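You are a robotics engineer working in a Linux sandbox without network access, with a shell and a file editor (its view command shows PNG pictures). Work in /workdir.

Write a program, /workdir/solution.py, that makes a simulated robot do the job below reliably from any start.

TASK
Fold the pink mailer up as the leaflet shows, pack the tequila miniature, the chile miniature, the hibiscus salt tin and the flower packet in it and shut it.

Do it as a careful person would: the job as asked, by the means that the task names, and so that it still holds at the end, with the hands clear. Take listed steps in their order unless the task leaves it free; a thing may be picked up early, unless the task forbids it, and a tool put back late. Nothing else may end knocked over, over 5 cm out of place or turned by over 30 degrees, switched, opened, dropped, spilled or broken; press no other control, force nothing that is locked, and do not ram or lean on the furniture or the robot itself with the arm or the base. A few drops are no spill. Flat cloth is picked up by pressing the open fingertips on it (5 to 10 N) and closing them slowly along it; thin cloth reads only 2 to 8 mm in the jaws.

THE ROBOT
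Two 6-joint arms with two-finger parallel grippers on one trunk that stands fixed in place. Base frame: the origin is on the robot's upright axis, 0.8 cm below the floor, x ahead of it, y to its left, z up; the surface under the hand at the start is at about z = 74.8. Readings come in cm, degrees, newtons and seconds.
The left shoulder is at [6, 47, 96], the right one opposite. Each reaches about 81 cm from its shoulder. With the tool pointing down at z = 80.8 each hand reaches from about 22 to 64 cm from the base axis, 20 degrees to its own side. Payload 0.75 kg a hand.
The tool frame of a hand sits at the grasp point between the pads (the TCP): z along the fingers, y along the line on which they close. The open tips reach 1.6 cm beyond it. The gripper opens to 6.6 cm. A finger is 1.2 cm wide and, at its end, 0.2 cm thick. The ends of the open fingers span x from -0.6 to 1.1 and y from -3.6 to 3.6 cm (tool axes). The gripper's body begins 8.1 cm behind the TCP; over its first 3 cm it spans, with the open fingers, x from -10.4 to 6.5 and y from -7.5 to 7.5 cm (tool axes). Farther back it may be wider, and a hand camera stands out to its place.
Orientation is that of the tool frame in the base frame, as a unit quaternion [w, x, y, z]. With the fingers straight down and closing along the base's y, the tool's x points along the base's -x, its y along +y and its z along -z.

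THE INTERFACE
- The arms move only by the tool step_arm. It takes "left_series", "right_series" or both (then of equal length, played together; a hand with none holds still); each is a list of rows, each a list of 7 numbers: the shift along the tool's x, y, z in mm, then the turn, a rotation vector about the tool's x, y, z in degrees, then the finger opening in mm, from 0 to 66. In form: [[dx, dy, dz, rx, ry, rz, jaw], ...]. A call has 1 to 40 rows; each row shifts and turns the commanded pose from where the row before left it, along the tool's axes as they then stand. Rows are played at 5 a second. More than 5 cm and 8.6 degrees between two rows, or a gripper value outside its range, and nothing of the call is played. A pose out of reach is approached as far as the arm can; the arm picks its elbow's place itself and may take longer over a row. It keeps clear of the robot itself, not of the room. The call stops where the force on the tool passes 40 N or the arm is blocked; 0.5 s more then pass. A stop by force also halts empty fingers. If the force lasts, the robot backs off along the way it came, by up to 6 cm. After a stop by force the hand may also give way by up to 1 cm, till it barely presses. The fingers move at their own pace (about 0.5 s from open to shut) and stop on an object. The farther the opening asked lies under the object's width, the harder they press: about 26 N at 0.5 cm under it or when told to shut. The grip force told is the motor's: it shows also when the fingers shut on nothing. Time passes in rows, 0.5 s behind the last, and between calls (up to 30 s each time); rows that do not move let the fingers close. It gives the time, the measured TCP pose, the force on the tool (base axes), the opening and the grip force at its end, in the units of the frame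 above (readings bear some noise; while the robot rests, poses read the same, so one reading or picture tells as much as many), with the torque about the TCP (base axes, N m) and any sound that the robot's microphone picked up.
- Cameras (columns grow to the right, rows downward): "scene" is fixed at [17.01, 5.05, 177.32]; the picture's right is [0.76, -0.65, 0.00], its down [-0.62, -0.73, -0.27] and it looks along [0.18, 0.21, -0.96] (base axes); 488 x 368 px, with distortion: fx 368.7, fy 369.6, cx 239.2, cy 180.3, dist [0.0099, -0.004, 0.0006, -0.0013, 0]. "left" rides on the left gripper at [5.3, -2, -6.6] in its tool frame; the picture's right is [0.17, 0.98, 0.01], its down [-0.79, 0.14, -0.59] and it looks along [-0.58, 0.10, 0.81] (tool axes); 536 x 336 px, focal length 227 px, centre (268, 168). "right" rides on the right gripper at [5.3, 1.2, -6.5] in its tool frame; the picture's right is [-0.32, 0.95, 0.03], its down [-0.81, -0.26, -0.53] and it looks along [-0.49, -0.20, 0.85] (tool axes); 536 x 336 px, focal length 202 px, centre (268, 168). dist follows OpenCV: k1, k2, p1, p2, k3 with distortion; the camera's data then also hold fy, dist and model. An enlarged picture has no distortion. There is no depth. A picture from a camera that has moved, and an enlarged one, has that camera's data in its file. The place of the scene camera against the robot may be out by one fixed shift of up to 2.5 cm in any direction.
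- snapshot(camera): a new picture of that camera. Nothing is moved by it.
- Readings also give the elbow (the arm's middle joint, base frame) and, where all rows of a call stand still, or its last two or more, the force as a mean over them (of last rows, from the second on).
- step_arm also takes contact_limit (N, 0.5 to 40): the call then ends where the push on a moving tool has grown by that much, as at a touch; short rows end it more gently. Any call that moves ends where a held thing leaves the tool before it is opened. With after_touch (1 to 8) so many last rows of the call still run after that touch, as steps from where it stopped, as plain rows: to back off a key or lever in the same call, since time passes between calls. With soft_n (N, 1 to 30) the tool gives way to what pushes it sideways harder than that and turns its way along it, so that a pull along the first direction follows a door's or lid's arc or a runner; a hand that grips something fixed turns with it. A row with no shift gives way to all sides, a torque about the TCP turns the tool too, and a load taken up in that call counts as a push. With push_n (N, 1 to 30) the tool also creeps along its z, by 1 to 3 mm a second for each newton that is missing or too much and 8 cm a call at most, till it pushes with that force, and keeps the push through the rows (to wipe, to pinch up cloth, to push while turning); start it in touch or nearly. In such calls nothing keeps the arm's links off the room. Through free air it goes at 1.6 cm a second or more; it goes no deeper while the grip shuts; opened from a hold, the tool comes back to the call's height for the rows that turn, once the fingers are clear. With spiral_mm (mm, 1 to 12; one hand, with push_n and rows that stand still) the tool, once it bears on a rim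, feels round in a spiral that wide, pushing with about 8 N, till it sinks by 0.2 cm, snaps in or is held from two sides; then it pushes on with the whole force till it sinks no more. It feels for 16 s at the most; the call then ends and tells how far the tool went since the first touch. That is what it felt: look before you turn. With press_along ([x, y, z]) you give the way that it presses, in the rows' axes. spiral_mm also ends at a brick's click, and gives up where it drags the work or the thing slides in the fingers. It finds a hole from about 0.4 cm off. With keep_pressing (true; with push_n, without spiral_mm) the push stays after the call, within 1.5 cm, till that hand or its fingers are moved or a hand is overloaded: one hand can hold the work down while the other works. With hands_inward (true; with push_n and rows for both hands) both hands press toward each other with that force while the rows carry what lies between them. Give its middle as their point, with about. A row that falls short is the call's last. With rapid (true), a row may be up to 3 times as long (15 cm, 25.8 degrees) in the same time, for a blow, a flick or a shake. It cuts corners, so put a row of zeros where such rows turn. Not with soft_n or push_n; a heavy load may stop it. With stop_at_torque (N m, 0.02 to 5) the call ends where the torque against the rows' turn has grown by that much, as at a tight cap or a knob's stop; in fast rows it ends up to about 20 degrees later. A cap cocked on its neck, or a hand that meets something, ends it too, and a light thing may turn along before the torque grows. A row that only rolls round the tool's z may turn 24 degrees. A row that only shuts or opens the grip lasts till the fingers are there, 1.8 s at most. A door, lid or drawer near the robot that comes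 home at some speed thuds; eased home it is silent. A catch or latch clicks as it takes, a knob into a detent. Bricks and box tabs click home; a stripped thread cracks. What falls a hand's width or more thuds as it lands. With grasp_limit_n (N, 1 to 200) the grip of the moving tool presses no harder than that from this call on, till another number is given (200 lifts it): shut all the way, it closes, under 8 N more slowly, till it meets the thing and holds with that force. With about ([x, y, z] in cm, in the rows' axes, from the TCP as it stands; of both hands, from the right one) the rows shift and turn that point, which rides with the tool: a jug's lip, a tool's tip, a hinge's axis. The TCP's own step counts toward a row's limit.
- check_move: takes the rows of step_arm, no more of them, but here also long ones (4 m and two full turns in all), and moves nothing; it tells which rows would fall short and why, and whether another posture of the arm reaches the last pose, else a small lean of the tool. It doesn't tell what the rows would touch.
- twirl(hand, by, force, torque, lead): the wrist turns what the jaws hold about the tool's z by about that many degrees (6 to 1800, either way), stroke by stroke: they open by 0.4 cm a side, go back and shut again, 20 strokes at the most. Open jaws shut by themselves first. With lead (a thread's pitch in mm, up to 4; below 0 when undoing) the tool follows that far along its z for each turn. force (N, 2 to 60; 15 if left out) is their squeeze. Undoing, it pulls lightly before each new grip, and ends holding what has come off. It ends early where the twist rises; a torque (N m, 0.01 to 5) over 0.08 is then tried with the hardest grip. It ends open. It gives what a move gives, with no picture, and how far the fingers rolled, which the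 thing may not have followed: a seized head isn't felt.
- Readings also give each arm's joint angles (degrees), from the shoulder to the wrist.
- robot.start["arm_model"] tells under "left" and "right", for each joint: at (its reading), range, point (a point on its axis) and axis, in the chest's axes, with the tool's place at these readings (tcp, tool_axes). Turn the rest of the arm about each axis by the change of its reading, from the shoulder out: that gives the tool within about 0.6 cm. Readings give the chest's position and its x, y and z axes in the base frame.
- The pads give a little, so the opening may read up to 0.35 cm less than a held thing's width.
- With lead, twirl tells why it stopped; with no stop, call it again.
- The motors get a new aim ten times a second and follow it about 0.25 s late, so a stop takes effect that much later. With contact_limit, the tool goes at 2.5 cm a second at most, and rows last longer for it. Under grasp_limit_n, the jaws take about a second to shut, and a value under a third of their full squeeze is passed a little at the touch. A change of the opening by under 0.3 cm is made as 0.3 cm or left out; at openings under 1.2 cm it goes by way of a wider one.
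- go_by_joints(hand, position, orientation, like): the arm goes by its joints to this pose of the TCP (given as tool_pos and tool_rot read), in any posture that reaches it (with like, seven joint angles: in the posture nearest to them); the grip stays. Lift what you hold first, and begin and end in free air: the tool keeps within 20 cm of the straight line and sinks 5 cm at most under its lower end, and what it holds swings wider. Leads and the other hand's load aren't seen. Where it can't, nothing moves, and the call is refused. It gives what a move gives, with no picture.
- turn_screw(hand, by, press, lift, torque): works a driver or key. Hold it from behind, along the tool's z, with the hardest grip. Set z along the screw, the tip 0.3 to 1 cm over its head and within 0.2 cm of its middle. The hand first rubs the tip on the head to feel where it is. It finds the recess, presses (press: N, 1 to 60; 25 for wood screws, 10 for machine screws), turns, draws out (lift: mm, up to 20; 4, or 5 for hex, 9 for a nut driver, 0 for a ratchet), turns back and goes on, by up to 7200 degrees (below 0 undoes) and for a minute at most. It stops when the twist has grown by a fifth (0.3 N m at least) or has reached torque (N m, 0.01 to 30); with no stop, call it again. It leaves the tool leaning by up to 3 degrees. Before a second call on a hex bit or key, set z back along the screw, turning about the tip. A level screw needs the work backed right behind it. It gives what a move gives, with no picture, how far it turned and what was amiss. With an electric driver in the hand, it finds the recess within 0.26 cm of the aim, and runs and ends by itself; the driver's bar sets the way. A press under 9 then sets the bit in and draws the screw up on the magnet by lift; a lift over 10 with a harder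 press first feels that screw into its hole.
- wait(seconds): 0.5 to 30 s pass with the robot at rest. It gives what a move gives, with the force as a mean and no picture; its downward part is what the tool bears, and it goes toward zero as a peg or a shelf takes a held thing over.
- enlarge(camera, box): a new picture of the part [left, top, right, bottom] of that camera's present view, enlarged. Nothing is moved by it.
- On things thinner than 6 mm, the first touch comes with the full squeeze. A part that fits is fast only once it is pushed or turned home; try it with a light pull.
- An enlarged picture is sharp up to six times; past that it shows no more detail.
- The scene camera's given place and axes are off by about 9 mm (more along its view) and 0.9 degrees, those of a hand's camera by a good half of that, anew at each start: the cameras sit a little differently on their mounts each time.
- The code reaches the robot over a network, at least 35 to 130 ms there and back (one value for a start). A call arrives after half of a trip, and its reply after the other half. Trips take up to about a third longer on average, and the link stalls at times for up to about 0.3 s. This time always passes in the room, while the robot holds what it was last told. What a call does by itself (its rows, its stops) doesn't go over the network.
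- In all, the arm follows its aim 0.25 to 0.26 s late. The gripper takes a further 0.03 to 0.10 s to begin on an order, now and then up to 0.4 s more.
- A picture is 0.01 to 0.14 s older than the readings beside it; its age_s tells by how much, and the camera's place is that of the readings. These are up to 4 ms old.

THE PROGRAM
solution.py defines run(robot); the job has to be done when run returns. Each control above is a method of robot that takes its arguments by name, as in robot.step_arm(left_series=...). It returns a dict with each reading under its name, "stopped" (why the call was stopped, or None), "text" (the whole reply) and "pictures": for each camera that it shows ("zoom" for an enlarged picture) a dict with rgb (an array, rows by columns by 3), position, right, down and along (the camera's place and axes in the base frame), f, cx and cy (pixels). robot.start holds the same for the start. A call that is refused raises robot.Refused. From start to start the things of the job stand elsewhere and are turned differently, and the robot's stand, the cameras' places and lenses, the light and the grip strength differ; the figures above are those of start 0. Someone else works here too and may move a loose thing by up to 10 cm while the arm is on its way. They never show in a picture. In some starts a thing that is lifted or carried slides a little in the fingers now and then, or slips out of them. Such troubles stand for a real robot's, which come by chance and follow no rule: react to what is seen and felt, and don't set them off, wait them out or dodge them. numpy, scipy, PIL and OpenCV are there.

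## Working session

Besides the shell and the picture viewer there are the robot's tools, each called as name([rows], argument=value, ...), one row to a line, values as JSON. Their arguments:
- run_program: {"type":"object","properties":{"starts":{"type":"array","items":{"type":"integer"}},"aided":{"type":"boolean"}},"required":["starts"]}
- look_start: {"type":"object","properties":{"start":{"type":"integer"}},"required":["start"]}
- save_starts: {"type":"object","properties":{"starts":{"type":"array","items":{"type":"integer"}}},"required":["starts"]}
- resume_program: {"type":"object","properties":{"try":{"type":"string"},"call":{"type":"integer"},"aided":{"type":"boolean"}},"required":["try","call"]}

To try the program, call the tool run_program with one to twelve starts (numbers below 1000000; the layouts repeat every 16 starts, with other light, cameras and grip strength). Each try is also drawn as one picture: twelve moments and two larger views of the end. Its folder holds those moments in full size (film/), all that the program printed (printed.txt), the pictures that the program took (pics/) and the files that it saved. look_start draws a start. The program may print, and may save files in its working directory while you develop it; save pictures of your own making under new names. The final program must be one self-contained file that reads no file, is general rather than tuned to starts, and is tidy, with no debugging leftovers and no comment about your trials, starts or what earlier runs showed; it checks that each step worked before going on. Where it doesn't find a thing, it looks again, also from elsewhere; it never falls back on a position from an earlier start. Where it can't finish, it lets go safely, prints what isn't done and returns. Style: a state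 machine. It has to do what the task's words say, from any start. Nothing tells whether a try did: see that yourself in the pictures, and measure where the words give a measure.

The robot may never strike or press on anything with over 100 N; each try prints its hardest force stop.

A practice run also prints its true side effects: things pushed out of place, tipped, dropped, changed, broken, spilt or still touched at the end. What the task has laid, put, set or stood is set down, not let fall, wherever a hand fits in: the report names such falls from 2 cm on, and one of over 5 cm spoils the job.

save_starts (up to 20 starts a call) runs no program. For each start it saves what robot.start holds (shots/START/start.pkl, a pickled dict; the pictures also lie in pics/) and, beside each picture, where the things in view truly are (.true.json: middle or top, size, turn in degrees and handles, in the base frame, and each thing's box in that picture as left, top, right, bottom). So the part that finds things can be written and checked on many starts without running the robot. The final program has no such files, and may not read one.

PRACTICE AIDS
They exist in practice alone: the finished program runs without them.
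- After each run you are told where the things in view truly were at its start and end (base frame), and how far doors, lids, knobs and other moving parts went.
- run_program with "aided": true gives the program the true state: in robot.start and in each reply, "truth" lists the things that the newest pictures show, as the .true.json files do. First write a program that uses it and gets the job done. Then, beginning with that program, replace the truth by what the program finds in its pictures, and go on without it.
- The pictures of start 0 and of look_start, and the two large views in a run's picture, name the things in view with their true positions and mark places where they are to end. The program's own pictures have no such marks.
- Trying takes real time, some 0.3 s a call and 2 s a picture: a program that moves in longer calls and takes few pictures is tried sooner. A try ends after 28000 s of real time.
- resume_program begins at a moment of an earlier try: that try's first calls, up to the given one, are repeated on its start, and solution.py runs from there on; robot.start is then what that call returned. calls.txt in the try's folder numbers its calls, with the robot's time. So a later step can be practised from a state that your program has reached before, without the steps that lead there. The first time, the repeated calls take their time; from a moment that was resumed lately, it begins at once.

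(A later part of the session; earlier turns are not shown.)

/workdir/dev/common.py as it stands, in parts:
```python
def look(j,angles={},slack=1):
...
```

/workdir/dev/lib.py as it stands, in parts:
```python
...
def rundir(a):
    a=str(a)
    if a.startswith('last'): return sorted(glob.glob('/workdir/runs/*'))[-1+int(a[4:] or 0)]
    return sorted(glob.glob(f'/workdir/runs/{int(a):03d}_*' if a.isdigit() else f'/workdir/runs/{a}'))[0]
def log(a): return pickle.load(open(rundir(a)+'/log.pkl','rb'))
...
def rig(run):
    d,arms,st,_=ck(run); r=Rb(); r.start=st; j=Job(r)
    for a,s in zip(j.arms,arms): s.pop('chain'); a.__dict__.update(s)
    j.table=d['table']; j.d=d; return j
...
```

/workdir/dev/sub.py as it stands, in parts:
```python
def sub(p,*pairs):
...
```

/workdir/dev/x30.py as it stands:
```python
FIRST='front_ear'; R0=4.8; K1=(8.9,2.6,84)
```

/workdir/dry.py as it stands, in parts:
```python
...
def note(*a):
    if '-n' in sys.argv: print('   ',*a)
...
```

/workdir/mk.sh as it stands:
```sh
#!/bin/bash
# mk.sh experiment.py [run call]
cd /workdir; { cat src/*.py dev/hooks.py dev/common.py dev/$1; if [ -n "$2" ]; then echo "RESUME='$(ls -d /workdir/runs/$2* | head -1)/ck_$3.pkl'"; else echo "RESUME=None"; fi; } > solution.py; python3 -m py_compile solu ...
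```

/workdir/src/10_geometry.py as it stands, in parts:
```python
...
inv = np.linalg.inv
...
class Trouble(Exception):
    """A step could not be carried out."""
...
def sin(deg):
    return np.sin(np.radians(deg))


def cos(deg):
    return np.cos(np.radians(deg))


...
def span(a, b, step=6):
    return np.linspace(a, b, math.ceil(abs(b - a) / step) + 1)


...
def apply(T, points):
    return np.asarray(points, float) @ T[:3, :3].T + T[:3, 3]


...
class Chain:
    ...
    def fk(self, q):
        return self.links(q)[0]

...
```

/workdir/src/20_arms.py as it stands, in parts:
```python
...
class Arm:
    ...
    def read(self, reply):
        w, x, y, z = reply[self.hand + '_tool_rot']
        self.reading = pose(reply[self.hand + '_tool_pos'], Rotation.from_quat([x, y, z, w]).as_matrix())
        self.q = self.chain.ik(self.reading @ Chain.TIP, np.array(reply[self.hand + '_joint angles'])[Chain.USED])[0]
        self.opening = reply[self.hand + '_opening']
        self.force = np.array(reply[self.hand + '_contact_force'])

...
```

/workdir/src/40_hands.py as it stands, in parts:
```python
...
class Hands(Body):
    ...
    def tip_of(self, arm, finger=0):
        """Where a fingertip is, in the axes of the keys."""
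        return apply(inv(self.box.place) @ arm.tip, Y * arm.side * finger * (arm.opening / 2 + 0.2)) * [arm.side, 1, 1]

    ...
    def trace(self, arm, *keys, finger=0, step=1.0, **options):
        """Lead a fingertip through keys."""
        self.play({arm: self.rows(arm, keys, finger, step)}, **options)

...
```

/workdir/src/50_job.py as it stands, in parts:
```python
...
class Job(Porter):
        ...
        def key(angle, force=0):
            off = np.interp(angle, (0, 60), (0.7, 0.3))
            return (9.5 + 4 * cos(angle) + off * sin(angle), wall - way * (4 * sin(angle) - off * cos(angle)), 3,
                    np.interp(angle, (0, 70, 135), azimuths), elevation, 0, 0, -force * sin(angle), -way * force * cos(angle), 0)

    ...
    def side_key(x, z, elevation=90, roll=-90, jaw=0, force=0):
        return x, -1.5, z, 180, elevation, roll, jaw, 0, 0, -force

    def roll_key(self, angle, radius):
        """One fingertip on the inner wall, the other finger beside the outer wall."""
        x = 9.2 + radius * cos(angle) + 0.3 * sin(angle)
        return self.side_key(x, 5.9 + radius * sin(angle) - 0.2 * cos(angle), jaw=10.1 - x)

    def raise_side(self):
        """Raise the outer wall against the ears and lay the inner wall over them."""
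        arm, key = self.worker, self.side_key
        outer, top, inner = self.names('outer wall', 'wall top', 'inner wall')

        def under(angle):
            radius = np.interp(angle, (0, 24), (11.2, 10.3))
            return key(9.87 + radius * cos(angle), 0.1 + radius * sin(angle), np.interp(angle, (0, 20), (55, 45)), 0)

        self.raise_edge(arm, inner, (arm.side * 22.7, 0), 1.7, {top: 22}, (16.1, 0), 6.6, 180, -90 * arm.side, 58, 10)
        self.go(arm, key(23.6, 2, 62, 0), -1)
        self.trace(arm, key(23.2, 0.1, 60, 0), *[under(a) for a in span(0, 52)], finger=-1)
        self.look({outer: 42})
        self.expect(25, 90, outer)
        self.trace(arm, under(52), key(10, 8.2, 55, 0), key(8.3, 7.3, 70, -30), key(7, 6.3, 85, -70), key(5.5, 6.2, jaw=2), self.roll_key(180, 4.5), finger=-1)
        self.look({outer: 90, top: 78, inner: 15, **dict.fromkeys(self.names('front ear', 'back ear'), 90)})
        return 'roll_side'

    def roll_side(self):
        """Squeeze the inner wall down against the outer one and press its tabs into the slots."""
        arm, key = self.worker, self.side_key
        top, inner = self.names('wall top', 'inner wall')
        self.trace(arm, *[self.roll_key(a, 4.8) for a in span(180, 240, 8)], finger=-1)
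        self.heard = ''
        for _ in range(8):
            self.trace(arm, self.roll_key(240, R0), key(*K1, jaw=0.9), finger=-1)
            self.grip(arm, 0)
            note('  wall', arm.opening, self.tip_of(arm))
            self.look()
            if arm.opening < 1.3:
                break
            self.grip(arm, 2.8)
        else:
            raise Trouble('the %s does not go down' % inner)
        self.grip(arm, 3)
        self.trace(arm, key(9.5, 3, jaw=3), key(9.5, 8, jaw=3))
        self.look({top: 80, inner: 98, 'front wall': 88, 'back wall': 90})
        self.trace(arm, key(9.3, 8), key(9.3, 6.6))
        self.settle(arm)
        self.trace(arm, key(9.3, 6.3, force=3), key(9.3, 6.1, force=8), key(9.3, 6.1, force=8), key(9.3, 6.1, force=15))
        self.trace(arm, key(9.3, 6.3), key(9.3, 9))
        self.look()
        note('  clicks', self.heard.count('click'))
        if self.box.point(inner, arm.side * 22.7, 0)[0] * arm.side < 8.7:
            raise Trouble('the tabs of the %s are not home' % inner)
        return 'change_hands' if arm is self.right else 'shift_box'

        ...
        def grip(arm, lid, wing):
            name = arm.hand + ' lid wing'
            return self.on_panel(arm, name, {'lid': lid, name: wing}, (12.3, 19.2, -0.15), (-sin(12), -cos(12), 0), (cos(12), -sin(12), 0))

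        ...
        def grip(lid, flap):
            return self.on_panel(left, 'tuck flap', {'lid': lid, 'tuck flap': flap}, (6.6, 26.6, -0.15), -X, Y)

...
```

```bash
cd /workdir && ls runs | tail -8; cat outs.sh sheet.py; tail -30 runs/067*/out.txt; cat dev/lib.py
```

```text
065_start1
065_start14
065_start3
066_start1
066_start14
066_start3
066_start5
067_start14
#!/bin/bash
# outs.sh [n lines] [grep pattern] : the last batch
cd /workdir; b=${B:-$(ls runs | tail -1 | cut -c1-3)}; for d in $(ls -dv runs/${b}_*); do echo "#### $d"; grep -E -- "${2:-.}" $d/out.txt | grep -v '^  File\|^Traceback\|^    \|^<run' | tail -n ${1:-200} | cut -c1-200; done; date +%H:%M
#!/usr/bin/env python3
# usage: sheet.py RUNDIR|last[-n] indices(a:b,c) cols width
import sys,glob,pickle,cv2,numpy as np
def rundir(a):
    if a.startswith('last'): return sorted(glob.glob('/workdir/runs/*'))[-1+int(a[4:] or 0)]
    return glob.glob(f'/workdir/runs/{int(a):03d}_*')[0]
if __name__=='__main__':
    d=rundir(sys.argv[1]); L=pickle.load(open(d+'/log.pkl','rb'))
    idx=[]
    for s in sys.argv[2].split(','):
        if ':' in s: idx+=list(range(len(L)))[slice(*[int(x) if x else None for x in s.split(':')])]
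        elif s.lstrip('-').isdigit(): idx.append(int(s)%len(L))
        else: idx+=[i for i,e in enumerate(L) if s in e['tag']+' '+e['cam']]
    cols=int(sys.argv[3]); w=int(sys.argv[4]); h=int(w*.72)
    ims=[]
    for i in idx:
        im=L[i]['pic']['rgb'][...,::-1]; im=(255*(im/255.)**.75).astype(np.uint8)
        k=min(w/im.shape[1],h/im.shape[0]); im=cv2.resize(im,None,fx=k,fy=k,interpolation=cv2.INTER_AREA if k<1 else cv2.INTER_CUBIC)
        o=np.zeros((h,w,3),np.uint8); o[:im.shape[0],:im.shape[1]]=im[:h,:w]
        cv2.putText(o,f"{i} {L[i]['cam'][0]} {L[i]['tag']}",(3,13),0,.45,(0,255,255),1); ims.append(o)
    while len(ims)%cols: ims.append(ims[0]*0)
    cv2.imwrite(sys.argv[5] if len(sys.argv)>5 else '/workdir/v/a.png',np.vstack([np.hstack(ims[r:r+cols]) for r in range(0,len(ims),cols)]))
    print(d,len(L))
[332] back_ear: BW=90 | [-0.1  0.5  0.6]
[339] fold_ear: RBE=87 | [-0.1 -0.1 -0.5]
=== raise_side at call 339, 537s, cpu 1
  land [-0.4  -0.29]
  edge [-0.09 -0.28]
  seat [-0.07 -0.28]
  up [3.14 4.97] -0.55
[351] raise_edge: RWT=5 RIW=12 | [-0.5  0.1 -0.9]
[356] raise_side: ROW=34 RWT=19 RIW=29 | [-0.2  0.1 -0.1]
[360] raise_side: RFE=92 RBE=89 ROW=88 RWT=62 RIW=31 | [ 0.1 -0.1  0.2]
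=== roll_side at call 360, 571s, cpu 2
  wall 0.79 [ 8.76 -0.73  6.01]
[366] roll_side: RFE=98 RBE=113 ROW=91 RWT=85 RIW=20 | [-0.6  0.4 -0.3]
[371] roll_side: FW=88 BW=90 LLW=2 RFE=92 RBE=89 ROW=82 RWT=60 RIW=18 | [ 0.7 -0.3  0.8]
[380] roll_side: ROW=67 RWT=56 | [ 0.  -0.   0.1]
  clicks 0
TROUBLE roll_side the tabs of the right inner wall are not home
[383] experiment:  | [ 0.  0. -0.]
BW=90 LLW=2 RBE=88 RFE=92 RIW=17 ROW=67 RWT=56
Traceback (most recent call last):
  File "solution.py", line 1816, in run
    robot.job=j; experiment(j,name)
                 ~~~~~~~~~~^^^^^^^^
  File "solution.py", line 1865, in experiment
    try: name=getattr(j,name)()
              ~~~~~~~~~~~~~~~^^
  File "solution.py", line 1627, in roll_side
    raise Trouble('the tabs of the %s are not home' % inner)
<run_path>.Trouble: the tabs of the right inner wall are not home

import glob,pickle,json,sys,time
exec(''.join(open(f).read() for f in sorted(glob.glob('/workdir/src/*.py'))))
np.set_printoptions(precision=2,suppress=True,linewidth=200)
def start(n): return pickle.load(open(f'/workdir/shots/{n}/start.pkl','rb'))
def truth(n):
    out={}
    for f in glob.glob(f'/workdir/shots/{n}/pics/*.true.json'):
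        d=json.load(open(f)); d=d if isinstance(d,list) else d.get('things',d)
        out.update({t['name']:t for t in d})
    return out
def rundir(a):
    a=str(a)
    if a.startswith('last'): return sorted(glob.glob('/workdir/runs/*'))[-1+int(a[4:] or 0)]
    return sorted(glob.glob(f'/workdir/runs/{int(a):03d}_*' if a.isdigit() else f'/workdir/runs/{a}'))[0]
def log(a): return pickle.load(open(rundir(a)+'/log.pkl','rb'))
def bgr(p,g=.75): return np.ascontiguousarray((255*(p['rgb'][...,::-1]/255.)**g).astype(np.uint8))
def sheet(ims,cols,out='/workdir/v/a.png'):
    h=max(i.shape[0] for i in ims); w=max(i.shape[1] for i in ims)
    ims=[cv2.copyMakeBorder(i,0,h-i.shape[0],0,w-i.shape[1],0) for i in ims]
    while len(ims)%cols: ims.append(ims[0]*0)
    cv2.imwrite(out,np.vstack([np.hstack(ims[r:r+cols]) for r in range(0,len(ims),cols)]))
def ck(a,n=None):
    f=sorted(glob.glob(rundir(a)+'/ck_*.pkl'),key=lambda p:int(p.split('_')[-1][:-4])); return pickle.load(open(f[-1] if n is None else rundir(a)+f'/ck_{n}.pkl','rb'))
def cam_of(e): return e['fix']@camera_pose(e['pic']) if e['cam']=='scene' else e['arms'][e['cam']]['camera']
class Rb: pass
def rig(run):
    d,arms,st,_=ck(run); r=Rb(); r.start=st; j=Job(r)
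    for a,s in zip(j.arms,arms): s.pop('chain'); a.__dict__.update(s)
    j.table=d['table']; j.d=d; return j
def view_of(j,e):
    B=[a.balls(e['arms'][a.hand]['q'],e['arms'][a.hand]['opening']) for a in j.arms]
    return View(e['pic'],cam_of(e),np.vstack([b[0] for b in B]),np.concatenate([b[1] for b in B]),j.tone[e['cam']])
def runs_of(*bs): return [os.path.basename(d) for b in bs for d in sorted(glob.glob(f'/workdir/runs/{int(b):03d}_*'))]
import os
```

```bash
cd /workdir && python3 - <<'E'
exec(open('dev/lib.py').read())
L=log('067'); print([(i,e['tag'],e['cam'][0]) for i,e in enumerate(L)][-20:])
E
./sheet.py 67 -15:-9 3 520; grep -ln "roll\|240" dev/x*.py
```

```text
[(16, 'raise_edge #350', 'l'), (17, 'raise_edge #351', 'r'), (18, 'raise_side #354', 's'), (19, 'raise_side #355', 'l'), (20, 'raise_side #356', 'r'), (21, 'raise_side #358', 's'), (22, 'raise_side #359', 'l'), (23, 'raise_side #360', 'r'), (24, 'roll_side #364', 's'), (25, 'roll_side #365', 'l'), (26, 'roll_side #366', 'r'), (27, 'roll_side #369', 's'), (28, 'roll_side #370', 'l'), (29, 'roll_side #371', 'r'), (30, 'roll_side #378', 's'), (31, 'roll_side #379', 'l'), (32, 'roll_side #380', 'r'), (33, 'experiment #381', 's'), (34, 'experiment #382', 'l'), (35, 'experiment #383', 'r')]
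/workdir/runs/067_start14 36
dev/x13.py
dev/x16.py
dev/x17.py
dev/x18.py
dev/x19.py
dev/x20.py
dev/x22.py
dev/x3.py
dev/x9.py
```

View /workdir/v/a.png

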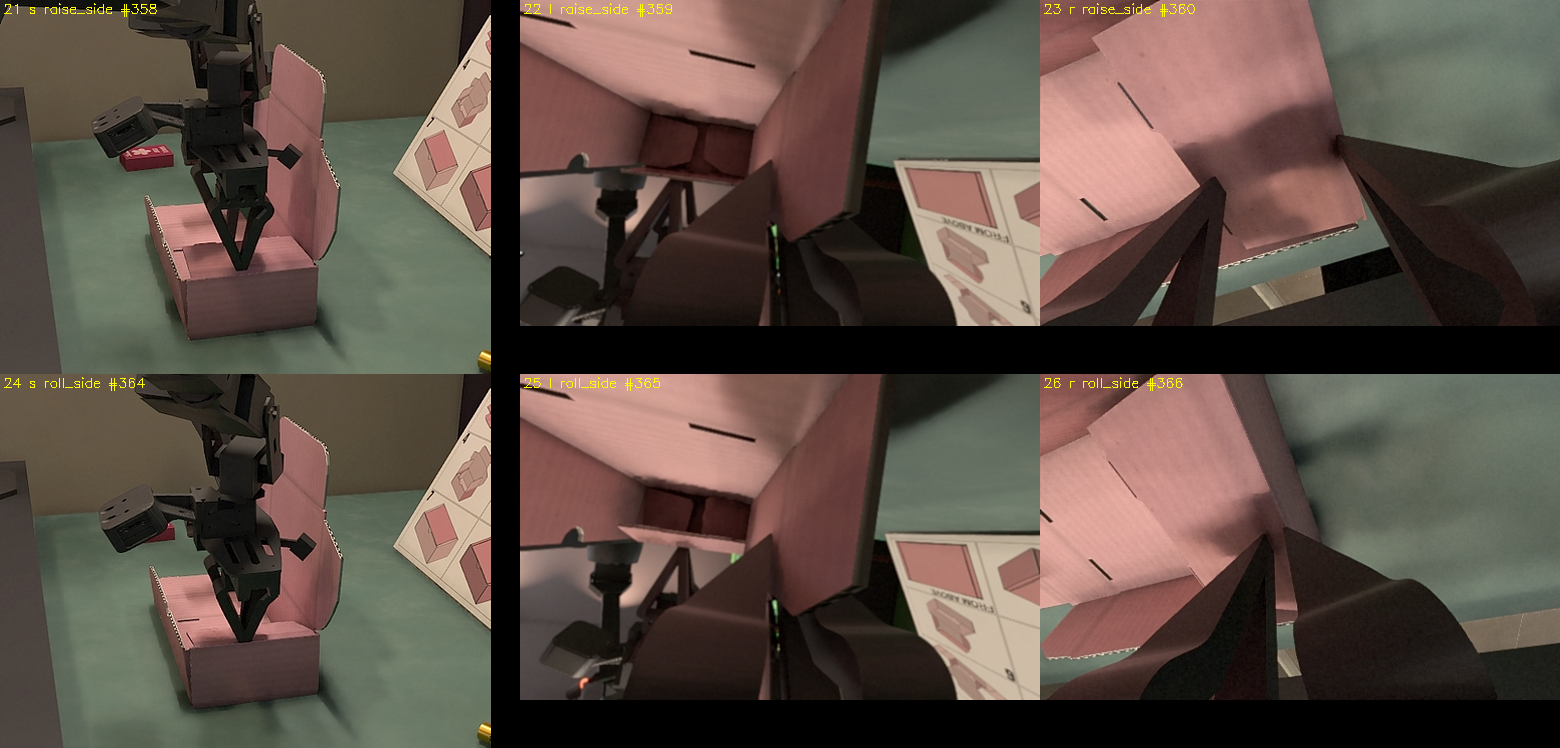

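```bash
cd /workdir && cat dev/sub.py && python3 - <<'E'
exec(open('dev/sub.py').read())
s=open('src/50_job.py').read()
a=s.index("    def roll_key(self"); b=s.index("    def raise_side")
s=s[:a]+'''    def roll_key(self, angle):
        """One fingertip on the inner wall, sliding toward its crease as it goes down; the other finger beside the outer wall."""
        radius = np.interp(angle, (15, 90), (5.1, 3.3))
        x = 9.2 - radius * cos(angle) - 0.3 * sin(angle)
        return self.side_key(x, 6 - radius * sin(angle) + 0.2 * cos(angle), jaw=np.interp(angle, (10, 25), (10.7, 10)) - x)

'''+s[b:]
s=s.replace("key(5.5, 6.2, jaw=2), self.roll_key(180, 4.5), finger=-1)","key(5.5, 6.3, jaw=4), self.roll_key(0), finger=-1)")
a=s.index("        self.trace(arm, *[self.roll_key(a, 4.8)"); b=s.index("        self.grip(arm, 3)\n")
s=s[:a]+'''        for a0, a1 in ((0, 25), (25, 45), (45, 62), (62, 72)):
            self.trace(arm, *[self.roll_key(a) for a in span(a0, a1)], finger=-1)
            note('  roll', a1, arm.opening, self.tip_of(arm, -1), self.roll_key(a1)[:3])
            self.look()
        self.heard = ''
        for _ in range(8):
            self.trace(arm, *[self.roll_key(a) for a in span(72, 90)], finger=-1)
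            self.grip(arm, 0)
            note('  wall', arm.opening, self.tip_of(arm))
            self.look()
            if arm.opening < 1.3:
                break
            self.grip(arm, 2.8)
        else:
            raise Trouble('the %s does not go down' % inner)
'''+s[b:]
open('src/50_job.py','w').write(s)
E
echo "FIRST=None" > dev/x30.py; ./mk.sh x30.py 067 339; ./dry.py -q 2>&1 | tail -5
```

```text
def sub(p,*pairs):
    import glob
    p=glob.glob('/workdir/src/'+p+'*')[0] if p[0].isdigit() else '/workdir/'+p
    s=open(p).read()
    for a,b in zip(pairs[::2],pairs[1::2]):
        if isinstance(a,tuple):
            i=s.index(a[0]); k=s.index(a[1],i) if a[1] else len(s); s=s[:i]+b+s[k:]
        else:
            assert s.count(a)==1,(s.count(a),a); s=s.replace(a,b)
    open(p,'w').write(s)
                                ~~~~~~~~~~^^^^^^^^
  File "<string>", line 1869, in experiment
  File "<string>", line 1674, in pack
  File "<string>", line 1247, in ferry
Trouble: there is no clear way for the tequila miniature
```

resume_program(try="067_start14", call=339, aided=true)

```text
start 14: the program ran to its end; ended at 761 s after 203 calls; force stops 0; side effects: kit box right side is still touched; kit box right inner is still touched; kit box left inner is still touched; picture: runs/068_start14/film.png
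truly, at the start (base frame, cm): pink mailer middle [34.9, 19.8, 74.2], turned -85.0 degrees; tequila miniature middle [38.5, -9.8, 74.9], turned -103.0 degrees; pink mailer inside top [35.3, 19.8, 74.3], turned -85.0 degrees; chile miniature middle [27.8, -14.3, 74.9], turned 0.0 degrees; hibiscus salt tin middle [51.9, 41.4, 75.0], turned 97.0 degrees; flower packet middle [33.3, 49.5, 75.0], turned 95.0 degrees; pink mailer right front ear middle [27.1, 7.0, 74.2], turned to -0.0 degrees (shut 90.0, open 0.0); pink mailer right inner wall middle [36.5, 0.3, 74.2], turned to 0.0 degrees (shut 90.0, open 0.0); pink mailer right wall top middle [36.2, 3.6, 74.2], turned to 0.0 degrees (shut 90.0, open 0.0); pink mailer right outer wall middle [36.0, 7.0, 74.2], turned to -0.0 degrees (shut 90.0, open 0.0); pink mailer right back ear middle [44.7, 8.5, 74.2], turned to 0.0 degrees (shut 90.0, open 0.0); pink mailer front wall middle [26.0, 19.1, 74.2], turned to 0.0 degrees (shut 90.0, open 0.0); pink mailer left inner wall middle [33.3, 39.4, 74.2], turned to 0.0 degrees (shut 90.0, open 0.0); pink mailer left wall top middle [33.6, 36.0, 74.2], turned to 0.0 degrees (shut 90.0, open 0.0); pink mailer left outer wall middle [33.9, 32.7, 74.2], turned to -0.0 degrees (shut 90.0, open 0.0); pink mailer left back ear middle [42.7, 32.6, 74.2], turned to 0.0 degrees (shut 90.0, open 0.0)
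truly, at the end (base frame, cm): pink mailer middle [35.5, 8.9, 74.2], turned -90.0 degrees; tequila miniature middle [45.8, -17.8, 74.9], turned -67.0 degrees; pink mailer inside top [35.9, 8.9, 74.3], turned -90.0 degrees; chile miniature middle [55.0, -14.8, 74.9], turned 29.0 degrees; flower packet middle [33.3, 49.5, 75.0], turned 95.0 degrees; pink mailer right wall top middle [35.4, -0.6, 80.3], turned to 91.0 degrees (shut 90.0, open 0.0); pink mailer left wall top middle [35.5, 18.5, 80.3], turned to 80.9 degrees (shut 90.0, open 0.0); pink mailer right front ear middle [32.1, -0.6, 77.1], turned to 89.5 degrees (shut 90.0, open 0.0); pink mailer left inner wall middle [35.5, 17.1, 77.6], turned to 78.5 degrees (shut 90.0, open 0.0); pink mailer right inner wall middle [35.4, -0.3, 77.3], turned to 89.5 degrees (shut 90.0, open 0.0); pink mailer right outer wall middle [35.4, -1.0, 77.3], turned to 89.7 degrees (shut 90.0, open 0.0); pink mailer left outer wall middle [35.5, 18.8, 77.2], turned to 88.5 degrees (shut 90.0, open 0.0); pink mailer front wall middle [29.6, 8.9, 77.2], turned to 89.8 degrees (shut 90.0, open 0.0); pink mailer left lid wing middle [41.6, 19.8, 86.1], turned to 1.4 degrees (shut 90.0, open 0.0); pink mailer right lid wing middle [41.5, -2.1, 86.1], turned to 0.0 degrees (shut 90.0, open 0.0); pink mailer back wall middle [41.4, 8.9, 77.2], turned to 90.4 degrees (shut 90.0, open 0.0)
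truly, parts that move: pink mailer right front ear turns from 90 (shut) to 0 (open) degrees: -0 at the start, -0.6 to 153.6 on the way, 89.5 at the end; pink mailer right inner wall turns from 90 (shut) to 0 (open) degrees: 0 at the start, 0 to 99.6 on the way, 89.5 at the end; pink mailer right wall top turns from 90 (shut) to 0 (open) degrees: 0 at the start, 0 to 99.1 on the way, 91 at the end; pink mailer right outer wall turns from 90 (shut) to 0 (open) degrees: -0 at the start, -0 to 90.4 on the way, 89.7 at the end; pink mailer right back ear turns from 90 (shut) to 0 (open) degrees: 0 at the start, -0.6 to 144.9 on the way, 89.5 at the end; pink mailer front wall turns from 90 (shut) to 0 (open) degrees: 0 at the start, 0 to 89.8 on the way, 89.8 at the end; pink mailer left inner wall turns from 90 (shut) to 0 (open) degrees: 0 at the start, 0 to 87.4 on the way, 78.5 at the end; pink mailer left wall top turns from 90 (shut) to 0 (open) degrees: 0 at the start, 0 to 99.6 on the way, 80.9 at the end
```

```bash
cd /workdir && ./outs.sh 80 '^[^ ]|^  [^cles]|clicks|>>'
```

```text
#### runs/068_start14
  up [3.1 5. ] -0.49
[352] raise_edge: RWT=14 | [-0.5  0.1 -0.8]
[357] raise_side: ROW=34 RWT=35 RIW=12 | [-0.2  0.2  0.1]
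[361] raise_side: RFE=92 RBE=90 ROW=90 RWT=77 RIW=11 | [ 0.1 -0.1  0.1]
=== roll_side at call 361, 572s, cpu 1
  roll 25 5.38 [ 4.57 -0.86  4.63] (np.float64(4.6685586764796705), -1.5, np.float64(4.127336805347531))
[365] roll_side: RWT=90 RIW=19 | [ 0.   0.  -0.1]
  roll 45 4.13 [ 5.78 -0.87  3.61] (np.float64(5.890740264046958), -1.5, np.float64(3.044293654640232))
[369] roll_side: RWT=96 RIW=31 | [-0.  0. -0.]
   >> 370 stopped in row 4 (right hand): the held thing left the tool; the commanded pose is now the measured one
  roll 62 2.98 [ 6.99 -0.89  3.01] (np.float64(7.0703746747567635), -1.5, np.float64(2.586826473721521))
[374] roll_side: RWT=99 RIW=47 | [0.1 0.  0.1]
   >> 375 stopped in row 3 (right hand): the held thing left the tool; the commanded pose is now the measured one
  roll 72 2.15 [ 7.78 -0.91  2.93] (np.float64(7.761431622104149), -1.5, np.float64(2.5124604800614767))
[379] roll_side: RIW=59 | [-0.   0.   0.2]
  wall 1.87 [ 9.34 -0.99  2.92]
[384] roll_side: RWT=96 RIW=65 | [ 0.1 -0.1  0.2]
  wall 1.93 [ 9.51 -1.12  2.77]
[390] roll_side: RIW=68 | [ 0.3 -0.1  0.4]
  wall 1.8 [ 9.31 -1.09  2.73]
[396] roll_side: RWT=89 RIW=75 | [ 0.1 -0.1  0. ]
  wall 1.55 [ 9.41 -1.13  2.7 ]
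[402] roll_side: RWT=77 RIW=92 | [ 0.1 -0.   0.1]
   >> 404 stopped in row 4 (right hand): the held thing left the tool; the commanded pose is now the measured one
   >> 405 heard: click, click
  wall 0.83 [ 9.61 -1.15  2.63]
[409] roll_side: FW=88 RWT=81 RIW=100 | [-0.1 -0.1  0. ]
[414] roll_side: FW=88 BW=90 RWT=81 RIW=98 | [ 0.  0. -0.]
[423] roll_side: RWT=91 RIW=88 | [-0.  0. -0.]
  clicks 2
=== change_hands at call 423, 614s, cpu 1
  pinch 0.84
[437] change_hands:  | [-0.2  0.3 -0.1]
=== front_ear at call 437, 628s, cpu 1
[444] fold_ear: LFE=90 | [ 0.2  0.1 -0.1]
=== back_ear at call 444, 653s, cpu 1
[451] fold_ear: LBE=86 | [-0.   0.  -0.4]
=== raise_side at call 451, 678s, cpu 1
  up [3.45 5.39] -0.36
[465] raise_edge: LWT=15 | [0.1 0.  0.9]
[470] raise_side: LOW=32 LWT=37 LIW=12 | [ 0.2  0.3 -0.2]
[474] raise_side: LFE=90 LBE=90 LOW=90 LWT=75 LIW=12 | [-0.1 -0.2 -0.1]
=== roll_side at call 474, 715s, cpu 2
  roll 25 5.28 [ 4.6  -1.35  4.49] (np.float64(4.6685586764796705), -1.5, np.float64(4.127336805347531))
[478] roll_side: LWT=98 | [-0.1 -0.2  0.3]
  roll 45 4.14 [ 5.56 -1.22  3.64] (np.float64(5.890740264046958), -1.5, np.float64(3.044293654640232))
[482] roll_side: LIW=27 | [ 0.  -0.  -0.2]
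  roll 62 2.95 [ 6.74 -1.14  3.08] (np.float64(7.0703746747567635), -1.5, np.float64(2.586826473721521))
[486] roll_side: LIW=47 | [ 0.   0.1 -0. ]
   >> 487 stopped in row 3 (left hand): the held thing left the tool; the commanded pose is now the measured one
  roll 72 2.12 [ 7.59 -1.2   3.01] (np.float64(7.761431622104149), -1.5, np.float64(2.5124604800614767))
[491] roll_side: LIW=59 | [ 0.   0.  -0.2]
  wall 1.88 [ 9.08 -1.27  3.01]
[496] roll_side: LWT=97 LIW=65 | [-0.1 -0.   0.2]
  wall 1.87 [ 9.11 -1.31  3.04]
[502] roll_side:  | [-0.1 -0.1 -0.2]
  wall 1.78 [ 9.06 -1.34  3.09]
[508] roll_side: LWT=93 LIW=70 | [-0.  -0.1  0.2]
  wall 1.67 [ 9.17 -1.32  3.11]
[514] roll_side: LWT=88 LIW=76 | [-0.1 -0.1 -0. ]
  wall 1.62 [ 9.11 -1.29  3.11]
[520] roll_side: LWT=86 LIW=80 | [0. 0. 0.]
  wall 1.68 [ 9.13 -1.32  3.06]
[526] roll_side:  | [-0.  -0.1  0. ]
  wall 1.52 [ 9.15 -1.29  3.12]
[532] roll_side: LWT=82 LIW=86 | [ 0.  0. -0.]
  wall 1.49 [ 9.16 -1.32  3.07]
[538] roll_side:  | [ 0.   0.1 -0. ]
TROUBLE roll_side the left inner wall does not go down
[542] experiment: LIW=78 | [-0. -0. -0.]
FW=90 LBE=90 LFE=90 LIW=78 LOW=88 LWT=81 RBE=90 RFE=90 RIW=90 ROW=90 RWT=91
07:13
```

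```bash
cd /workdir && python3 - <<'E'
exec(open('dev/sub.py').read())
sub('50',"radius = np.interp(angle, (15, 90), (5.1, 3.3))","radius = np.interp(angle, (15, 60, 72, 90), (5, 5.4, 5.4, 5))",
"((0, 25), (25, 45), (45, 62), (62, 72))","((0, 72),)")
E
./mk.sh x30.py 068 361
```

```text
(no output)
```

resume_program(try="068_start14", call=361, aided=true)

```text
start 14: the program ran to its end; ended at 712 s after 101 calls; force stops 0; side effects: kit box right side is still touched; kit box right inner is still touched; picture: runs/069_start14/film.png
truly, at the start (base frame, cm): pink mailer middle [34.9, 19.8, 74.2], turned -85.0 degrees; tequila miniature middle [38.5, -9.8, 74.9], turned -103.0 degrees; pink mailer inside top [35.3, 19.8, 74.3], turned -85.0 degrees; chile miniature middle [27.8, -14.3, 74.9], turned 0.0 degrees; hibiscus salt tin middle [51.9, 41.4, 75.0], turned 97.0 degrees; flower packet middle [33.3, 49.5, 75.0], turned 95.0 degrees; pink mailer right front ear middle [27.1, 7.0, 74.2], turned to -0.0 degrees (shut 90.0, open 0.0); pink mailer right inner wall middle [36.5, 0.3, 74.2], turned to 0.0 degrees (shut 90.0, open 0.0); pink mailer right wall top middle [36.2, 3.6, 74.2], turned to 0.0 degrees (shut 90.0, open 0.0); pink mailer right outer wall middle [36.0, 7.0, 74.2], turned to -0.0 degrees (shut 90.0, open 0.0); pink mailer right back ear middle [44.7, 8.5, 74.2], turned to 0.0 degrees (shut 90.0, open 0.0); pink mailer front wall middle [26.0, 19.1, 74.2], turned to 0.0 degrees (shut 90.0, open 0.0); pink mailer left inner wall middle [33.3, 39.4, 74.2], turned to 0.0 degrees (shut 90.0, open 0.0); pink mailer left wall top middle [33.6, 36.0, 74.2], turned to 0.0 degrees (shut 90.0, open 0.0); pink mailer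 left outer wall middle [33.9, 32.7, 74.2], turned to -0.0 degrees (shut 90.0, open 0.0); pink mailer left back ear middle [42.7, 32.6, 74.2], turned to 0.0 degrees (shut 90.0, open 0.0)
truly, at the end (base frame, cm): pink mailer middle [36.2, 8.4, 74.2], turned -91.0 degrees; tequila miniature middle [45.8, -17.8, 74.9], turned -67.0 degrees; pink mailer inside top [36.6, 8.4, 74.3], turned -91.0 degrees; chile miniature middle [55.0, -14.8, 74.9], turned 29.0 degrees; flower packet middle [33.3, 49.5, 75.0], turned 95.0 degrees; pink mailer right inner wall middle [36.1, -0.7, 77.5], turned to 109.1 degrees (shut 90.0, open 0.0); pink mailer right front ear middle [32.5, -1.0, 77.3], turned to 89.9 degrees (shut 90.0, open 0.0); pink mailer right outer wall middle [36.1, -1.4, 77.3], turned to 90.3 degrees (shut 90.0, open 0.0); pink mailer right wall top middle [36.1, -1.0, 80.4], turned to 71.0 degrees (shut 90.0, open 0.0); pink mailer left inner wall middle [36.3, 19.1, 80.5], turned to 64.0 degrees (shut 90.0, open 0.0); pink mailer right back ear middle [39.5, -1.1, 77.2], turned to 89.9 degrees (shut 90.0, open 0.0); pink mailer left wall top middle [36.4, 22.0, 79.3], turned to 48.2 degrees (shut 90.0, open 0.0); pink mailer left front ear middle [32.8, 18.2, 77.3], turned to 84.9 degrees (shut 90.0, open 0.0); pink mailer left lid wing middle [43.1, 19.3, 86.1], turned to 0.8 degrees (shut 90.0, open 0.0); pink mailer left outer wall middle [36.4, 20.2, 76.6], turned to 51.4 degrees (shut 90.0, open 0.0); pink mailer front wall middle [30.0, 8.5, 77.2], turned to 84.5 degrees (shut 90.0, open 0.0)
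truly, parts that move: pink mailer right front ear turns from 90 (shut) to 0 (open) degrees: -0 at the start, -0 to 91.5 on the way, 89.9 at the end; pink mailer right inner wall turns from 90 (shut) to 0 (open) degrees: 0 at the start, 0 to 110.4 on the way, 109.1 at the end; pink mailer right wall top turns from 90 (shut) to 0 (open) degrees: 0 at the start, 0 to 94.7 on the way, 71 at the end; pink mailer right outer wall turns from 90 (shut) to 0 (open) degrees: -0 at the start, -0 to 90.4 on the way, 90.3 at the end; pink mailer right back ear turns from 90 (shut) to 0 (open) degrees: 0 at the start, 0 to 90 on the way, 89.9 at the end; pink mailer front wall turns from 90 (shut) to 0 (open) degrees: 0 at the start, 0 to 85.2 on the way, 84.5 at the end; pink mailer left inner wall turns from 90 (shut) to 0 (open) degrees: 0 at the start, 0 to 110.1 on the way, 64 at the end; pink mailer left wall top turns from 90 (shut) to 0 (open) degrees: 0 at the start, 0 to 89.7 on the way, 48.2 at the end
```

```bash
cd /workdir && ./outs.sh 80 '^[^ ]|^  [^cles]|clicks|>>'
```

```text
#### runs/069_start14
   >> 362 stopped in row 13 (right hand): the held thing left the tool; the commanded pose is now the measured one
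  roll 72 2.63 [ 7.36 -0.78  1.11] (np.float64(7.245991275486737), -1.5, np.float64(0.9260982108811604))
[366] roll_side: RWT=95 RIW=67 | [0.  0.  0.1]
   >> 367 stopped in row 4 (right hand): the held thing left the tool; the commanded pose is now the measured one
  wall 0.82 [10.01 -0.99  1.07]
[372] roll_side: RWT=70 RIW=110 | [ 0.3 -0.1  0.3]
[377] roll_side: FW=88 BW=90 RWT=70 RIW=109 | [ 0.1 -0.   0.4]
[386] roll_side:  | [ 0.1 -0.1  0.1]
  clicks 0
=== change_hands at call 386, 593s, cpu 1
  pinch 0.82
[400] change_hands: FW=84 | [-0.   0.  -0.1]
=== front_ear at call 400, 606s, cpu 1
[407] fold_ear: LFE=88 | [-0.   0.1 -0.6]
=== back_ear at call 407, 632s, cpu 1
[414] fold_ear: LBE=86 | [-0.  0.  0.]
=== raise_side at call 414, 658s, cpu 1
  up [4.1  5.34] -0.7
[427] raise_edge: BW=88 LWT=2 LIW=16 | [0.3 0.1 0.3]
[432] raise_side: LOW=34 LWT=13 LIW=34 | [0.3 0.5 0.3]
[436] raise_side: LFE=90 LBE=90 LOW=90 LWT=50 LIW=40 | [-0.   0.  -0.1]
=== roll_side at call 436, 694s, cpu 1
  roll 72 2.74 [ 7.04 -1.09  1.29] (np.float64(7.245991275486737), -1.5, np.float64(0.9260982108811604))
[440] roll_side: LWT=90 LIW=70 | [-0.   0.  -0.2]
  wall 0.83 [ 9.51 -1.15  1.33]
[445] roll_side: LWT=71 LIW=109 | [-0. -0.  0.]
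[450] roll_side: FW=88 BW=90 LWT=70 LIW=109 | [0. 0. 0.]
[459] roll_side: LFE=85 LBE=86 LOW=51 LWT=48 LIW=64 | [0. 0. 0.]
  clicks 0
TROUBLE roll_side the tabs of the left inner wall are not home
[462] experiment:  | [0. 0. 0.]
LBE=86 LFE=85 LIW=64 LOW=51 LWT=48 RBE=90 RFE=90 RIW=109 ROW=90 RWT=71
07:18
```

```bash
cd /workdir && ./sheet.py 69 '#372,#377,#376,#386,#444,#449' 3 520; sed -n '/^37[0-9]\|^38[0-6]/p' runs/069_start14/calls.txt | cut -c1-220
```

```text
/workdir/runs/069_start14 45
370 581.6 s enlarge
371 581.7 s snapshot
372 581.8 s snapshot
373 583.1 s step_arm
374 585.3 s step_arm
375 585.5 s enlarge
376 585.6 s snapshot
377 585.7 s snapshot
378 587.2 s step_arm
379 588.0 s step_arm
380 588.8 s step_arm
381 589.7 s step_arm
382 591.1 s step_arm
383 592.6 s step_arm
384 592.7 s enlarge
385 592.8 s snapshot
386 593.0 s snapshot
```

View /workdir/v/a.png

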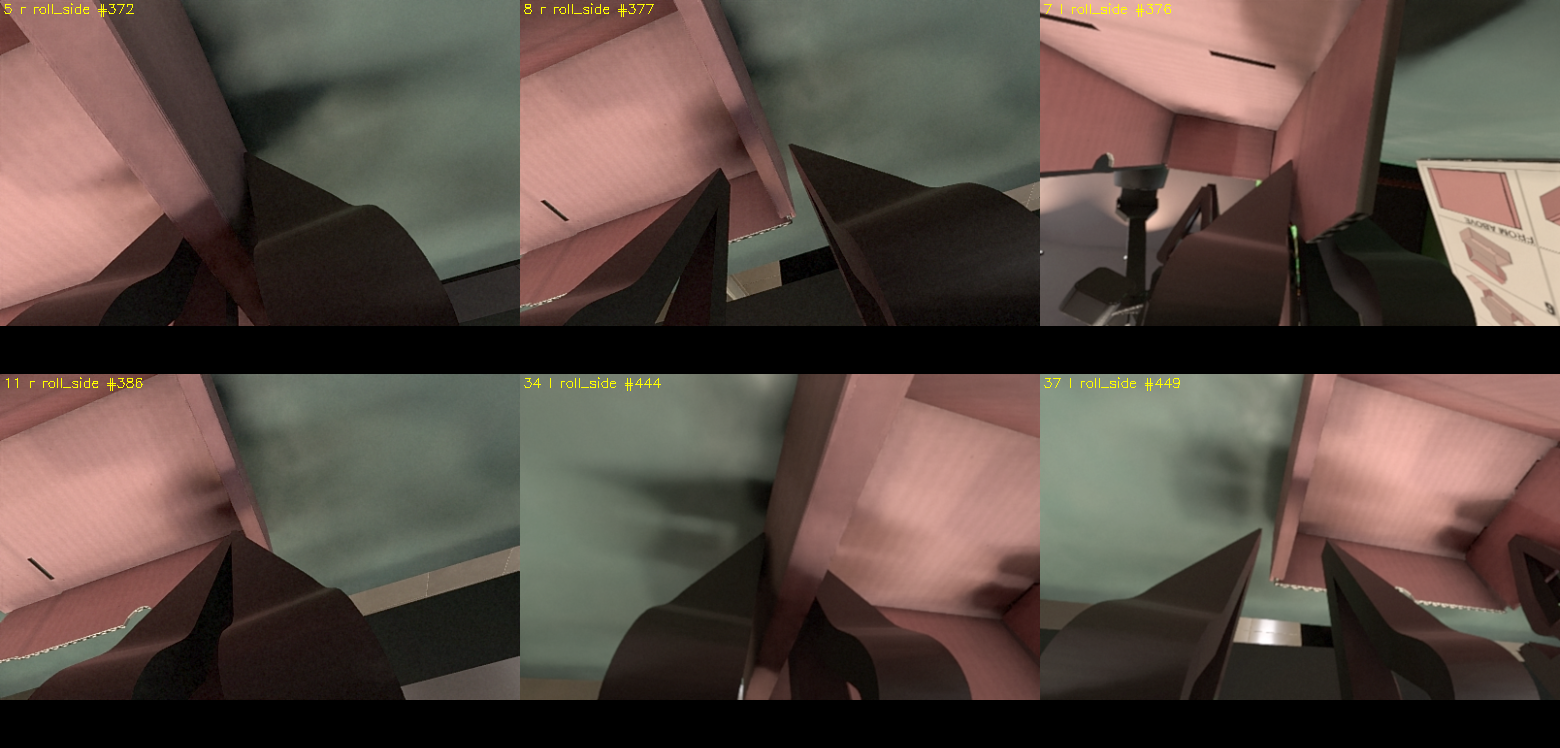

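```bash
cd /workdir && cat > dev/tips.py <<'E'
# tips.py RUN hand from to : tip in the mailer frame after each call
exec(open('/workdir/dev/lib.py').read())
r=sys.argv[1]; j=rig(r); a=getattr(j,sys.argv[2]); M=pickle.load(open(rundir(r)+'/mot.pkl','rb')); L=[e for e in log(r) if e['box']]
for m in M:
    m=m[a.side>0]
    if int(sys.argv[3])<=m['n']<=int(sys.argv[4]):
        e=min(L,key=lambda e:abs(int(e['tag'].split('#')[1])-m['n'])); B=inv(e.get('true',e['box'])[0]); s=[a.side,1,1]
        f=lambda q:apply(B,a.chain.fk(q+a.offset)[:3,3])*s
        print(m['n'],f(m['q']),'goal',f(m['goal']),'cmd',f(m['cmd']),'F',(B[:3,:3]@m['force']*s).round(0))
E
python3 dev/tips.py 69 right 367 383; python3 dev/tips.py 69 left 441 456;  python3 dev/tips.py 68 right 403 420; grep -n "click" -B6 -A3 runs/06[0-2]*/out.txt | grep -v "^--" | cut -c1-170 | head -50
```

```text
367 [ 9.72 -0.87  1.04] goal [ 9.65 -1.5   1.  ] cmd [ 9.63 -1.08  1.54] F [-1.  1. -1.]
368 [ 9.92 -0.97  1.05] goal [ 9.65 -1.5   1.  ] cmd [ 9.63 -1.08  1.54] F [-1.  1. -2.]
369 [ 9.67 -0.93  1.07] goal [ 9.31 -1.44  1.  ] cmd [ 9.29 -1.02  1.55] F [-9.  7.  0.]
373 [ 9.5  -0.89  1.05] goal [ 9.31 -1.44  1.  ] cmd [ 9.29 -1.02  1.54] F [-9.  7. -2.]
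374 [ 9.72 -1.09  7.64] goal [ 9.39 -1.53  8.  ] cmd [ 9.15 -0.98  8.92] F [ 1.  0. -4.]
378 [ 9.47 -1.07  6.6 ] goal [ 9.3 -1.5  6.6] cmd [ 9.58 -1.32  6.  ] F [ 4. -2.  2.]
379 [ 9.34 -1.33  6.51] goal [ 9.3 -1.5  6.6] cmd [ 9.11 -1.52  6.23] F [11. -7.  0.]
380 [ 9.21 -1.42  6.72] goal [ 9.3 -1.5  6.6] cmd [ 8.98 -1.57  6.54] F [ 6. -4.  1.]
381 [ 9.02 -1.35  6.67] goal [ 9.18 -1.45  6.6 ] cmd [ 9.22 -1.37  6.51] F [-4.  2.  0.]
382 [ 9.15 -1.42  6.17] goal [ 9.18 -1.45  6.1 ] cmd [10.09 -1.9   3.86] F [-5.  3. 16.]
383 [ 9.29 -1.51  8.53] goal [ 9.18 -1.45  9.  ] cmd [ 8.82 -1.13  9.92] F [-0. -0. -5.]
441 [ 9.44 -1.2   1.33] goal [ 9.65 -1.5   1.  ] cmd [ 9.51 -1.35  1.53] F [-2.  4.  2.]
442 [ 9.48 -1.15  1.33] goal [ 9.62 -1.5   1.  ] cmd [ 9.48 -1.35  1.53] F [-3.  5. -1.]
446 [ 9.51 -1.18  1.32] goal [ 9.62 -1.5   1.  ] cmd [ 9.48 -1.35  1.53] F [-3.  4. -2.]
447 [ 9.41 -1.51  8.19] goal [ 9.5 -1.5  8. ] cmd [ 8.8  -1.33  8.96] F [ 1.  0. -4.]
451 [ 9.24 -1.56  7.04] goal [ 9.3 -1.5  6.6] cmd [ 9.13 -1.84  6.43] F [-0.  2.  3.]
452 [ 9.26 -1.59  6.78] goal [ 9.3 -1.5  6.6] cmd [ 9.07 -1.29  6.59] F [ 4. -6.  1.]
453 [ 9.16 -1.51  6.77] goal [ 9.3 -1.5  6.6] cmd [ 9.04 -1.15  6.69] F [ 4. -5.  2.]
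454 [ 9.31 -1.53  6.74] goal [ 9.3 -1.5  6.6] cmd [ 9.23 -1.23  6.59] F [ 5. -5. -0.]
455 [ 9.2  -1.44  6.21] goal [ 9.3 -1.5  6.1] cmd [10.07 -2.08  4.71] F [-3.  1. 17.]
456 [ 9.32 -1.37  8.98] goal [ 9.3 -1.5  9. ] cmd [ 8.97 -0.99  9.97] F [ 0. -1. -4.]
403 [ 9.32 -1.11  2.66] goal [ 9.55 -1.47  2.7 ] cmd [ 9.55 -1.06  3.23] F [-11.   6.  -2.]
404 [ 9.62 -1.13  2.69] goal [ 9.65 -1.5   2.7 ] cmd [ 9.65 -1.09  3.23] F [ 2. -1.  0.]
405 [ 9.7  -1.09  2.64] goal [ 9.71 -1.45  2.7 ] cmd [ 9.71 -1.04  3.23] F [-10.   8.  -3.]
406 [ 9.67 -1.09  2.63] goal [ 9.71 -1.45  2.7 ] cmd [ 9.71 -1.04  3.23] F [-11.   7.  -0.]
410 [ 9.69 -1.1   2.61] goal [ 9.71 -1.45  2.7 ] cmd [ 9.71 -1.04  3.23] F [-11.   6.  -3.]
411 [ 9.56 -1.38  7.58] goal [ 9.5 -1.5  8. ] cmd [ 9.1  -1.21  8.91] F [ 0. -0. -4.]
415 [ 9.21 -1.18  6.87] goal [ 9.3 -1.5  6.6] cmd [ 9.45 -1.53  6.  ] F [-2.  2.  3.]
416 [ 9.49 -1.5   6.36] goal [ 9.3 -1.5  6.6] cmd [ 9.6  -1.77  5.79] F [ 4. -2.  2.]
417 [ 9.41 -1.47  6.39] goal [ 9.3 -1.5  6.6] cmd [ 9.25 -1.54  7.  ] F [-6.  3. -2.]
418 [ 9.35 -1.46  6.4 ] goal [ 9.3 -1.5  6.6] cmd [ 9.19 -1.51  7.18] F [-12.   7.  -2.]
419 [ 9.24 -1.48  6.09] goal [ 9.3 -1.5  6.1] cmd [10.26 -2.15  3.74] F [ 0.  0. 14.]
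420 [ 9.4  -1.5   8.64] goal [ 9.3 -1.5  9. ] cmd [ 8.86 -1.32  9.91] F [ 1. -0. -4.]
```

```bash
cd /workdir && grep -l "heard: click" runs/*/out.txt | tail -14 | while read f; do echo "## $f"; grep "heard: click" -B2 -A2 $f | grep -v "^--" | sed -E 's/ (BW|FW|LBE|LFE|RBE|RFE|LID|TF|LLW|RLW)=[-0-9]+//g' | cut -c1-130; done | tail -70
```

```text
## runs/050_start9/out.txt
   >> 263 right joints allow a turn about the tool's z of: [290.0, -50.0]
   >> 264 right joints allow a turn about the tool's z of: [290.0, -50.0]
   >> 264 heard: click, click
[266 461s] 8N: l [-7.4  6.1  4.3] e[-0.2  0.2  0.1] r [ 9.2 -1.6  6.1] e[-0.1 -0.1  0. ] | RIW=99 ROW=90 RWT=81 | [33.9, 9.3, 74.4
   >> 267 right joints allow a turn about the tool's z of: [290.0, -50.0]
   >> 358 left joints allow a turn about the tool's z of: [30.0, -310.0]
   >> 359 left joints allow a turn about the tool's z of: [30.0, -310.0]
   >> 359 heard: click, click
[361 587s] 8N: l [-9.7 -1.7  6.2] e[-0.4 -0.2  0.1] r [ 9.6 -1.4  2.8] e[ 0.4  0.2 -0.2] | LIW=98 LOW=90 LWT=81 RIW=98 ROW=90 RWT=
   >> 362 left joints allow a turn about the tool's z of: [30.0, -310.0]
## runs/068_start14/out.txt
[402] roll_side: RWT=77 RIW=92 | [ 0.1 -0.   0.1]
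   >> 404 stopped in row 4 (right hand): the held thing left the tool; the commanded pose is now the measured one
   >> 405 heard: click, click
  wall 0.83 [ 9.61 -1.15  2.63]
[409] roll_side: RWT=81 RIW=100 | [-0.1 -0.1  0. ]
```

```bash
cd /workdir && grep -v "joints allow" runs/050_start9/out.txt | grep "heard: click" -B5 -A3 | sed -E 's/ (BW|FW|LBE|LFE|RBE|RFE|LID|TF|LLW|RLW)=[-0-9]+//g; s/ e\[[^]]*\]//g' | cut -c1-130; grep -h "click" runs/*/out.txt | sort | uniq -c | sort -rn | head; grep -n "8N" -B12 -A6 dev/x20.py | cut -c1-220
```

```text
   >> 264 heard: click, click
[266 461s] 8N: l [-7.4  6.1  4.3] r [ 9.2 -1.6  6.1] | RIW=99 ROW=90 RWT=81 | [33.9, 9.3, 74.4] -90.0 0
[269 462s] 15N: l [-7.4  6.1  4.3] r [ 9.2 -1.6  6.1] | RIW=98 ROW=90 RWT=81 | [33.9, 9.3, 74.4] -90.0 0
[272 464s] seated: l [-7.4  6.   4.3] r [ 9.3 -1.8  7.7] | RIW=98 ROW=90 RWT=81 | [33.9, 9.2, 74.4] -90.0 0
--
   open 1.83 [ 4.9 -8.5 -3.4]
[350 579s] pinch 2.9: l [-9.5 -1.6  3. ] r [ 9.6 -1.6  2.9] | LIW=105 LOW=90 LWT=76 RIW=97 ROW=90 RWT=83 | [34.2, 8.9, 74.7] -91.0
   open 0.86 [ 3.7 -5.9 -4.3]
[354 582s] done: l [-9.9 -1.8  7.8] r [ 9.7 -1.5  2.9] | LIW=100 LOW=90 LWT=79 RIW=98 ROW=90 RWT=82 | [34.1, 8.8, 74.4] -91.0 0
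   open 3.04 [-1.5  0.  -4.3]
   >> 359 heard: click, click
[361 587s] 8N: l [-9.7 -1.7  6.2] r [ 9.6 -1.4  2.8] | LIW=98 LOW=90 LWT=81 RIW=98 ROW=90 RWT=82 | [34.1, 8.8, 74.4] -91.0 0
[364 588s] 15N: l [-9.7 -1.7  6.2] r [ 9.6 -1.4  2.8] | LIW=98 LOW=90 LWT=81 RIW=98 ROW=90 RWT=82 | [34.1, 8.8, 74.4] -91.0 0
[367 589s] seated: l [-9.8 -1.8  7.8] r [ 9.6 -1.5  2.8] | LIW=98 LOW=90 LWT=81 RIW=98 ROW=90 RWT=82 | [34.1, 8.8, 74.4] -91.0 0
      3   clicks 0
      1   clicks 2
      1    >> 405 heard: click, click
      1    >> 359 heard: click, click
      1    >> 264 heard: click, click
43-    def K(x,z,jaw=None,el=90): return (x,y,z,180,el,-90,10.1-x if jaw is None else jaw)
44-    def V(a,r): return K(9.2+r*cos(a)+.3*sin(a),5.9+r*sin(a)-.2*cos(a))
45-    def see(t): j.look(tag=t,cams=C); note('   open',A.opening,A.force)
46-    j.trace(A,*[V(t,np.interp(t,(180,245),(4.8,4.3))) for t in span(180,245,8)],finger=-1); see('245')
47-    for z in (2.3,2.6,2.9):
48-        j.trace(A,V(245,4.2),K(8.9,z,.9),finger=-1); j.grip(A,0); see(f'pinch {z}')
49-        if A.opening<1.3: break
50-        j.grip(A,2.6); j.trace(A,V(245,4.3),finger=-1)
51-    j.box=j.box.bent({h+'outer wall':90,h+'wall top':90,h+'inner wall':90,h+'front ear':90,h+'back ear':90})
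52-    j.grip(A,3); j.trace(A,K(9.5,2,3),K(9.5,8,3)); see('done')
53-def seat(j,A):
54-    K=lambda z,F=0:(9.3,-1.5,z,180,90,-90,0,0,0,-F)
55:    j.heard=''; j.trace(A,K(8),K(6.6)); j.settle(A); j.trace(A,K(6.3,3),K(6.1,8)); j.look(tag='8N',cams=('scene',A.hand)); j.trace(A,K(6.1,15)); j.look(tag='15N',cams=('scene',A.hand)); j.trace(A,K(6.3),K(8)); j.look(
56-def s_swap(j):
57-    L,R=j.arms
58-    seat(j,R); clamp(j,R,9.5,-1.5,3,(180,90,-90),8); unclamp(j,L); j.trace(L,(19,5.9,10,180,32,0,3)); j.look(tag='free',cams=('scene','left'))
59-    ears(j,L); return 'side2'
60-def s_side2(j):
61-    side(j,j.left); return 'roll2'
```

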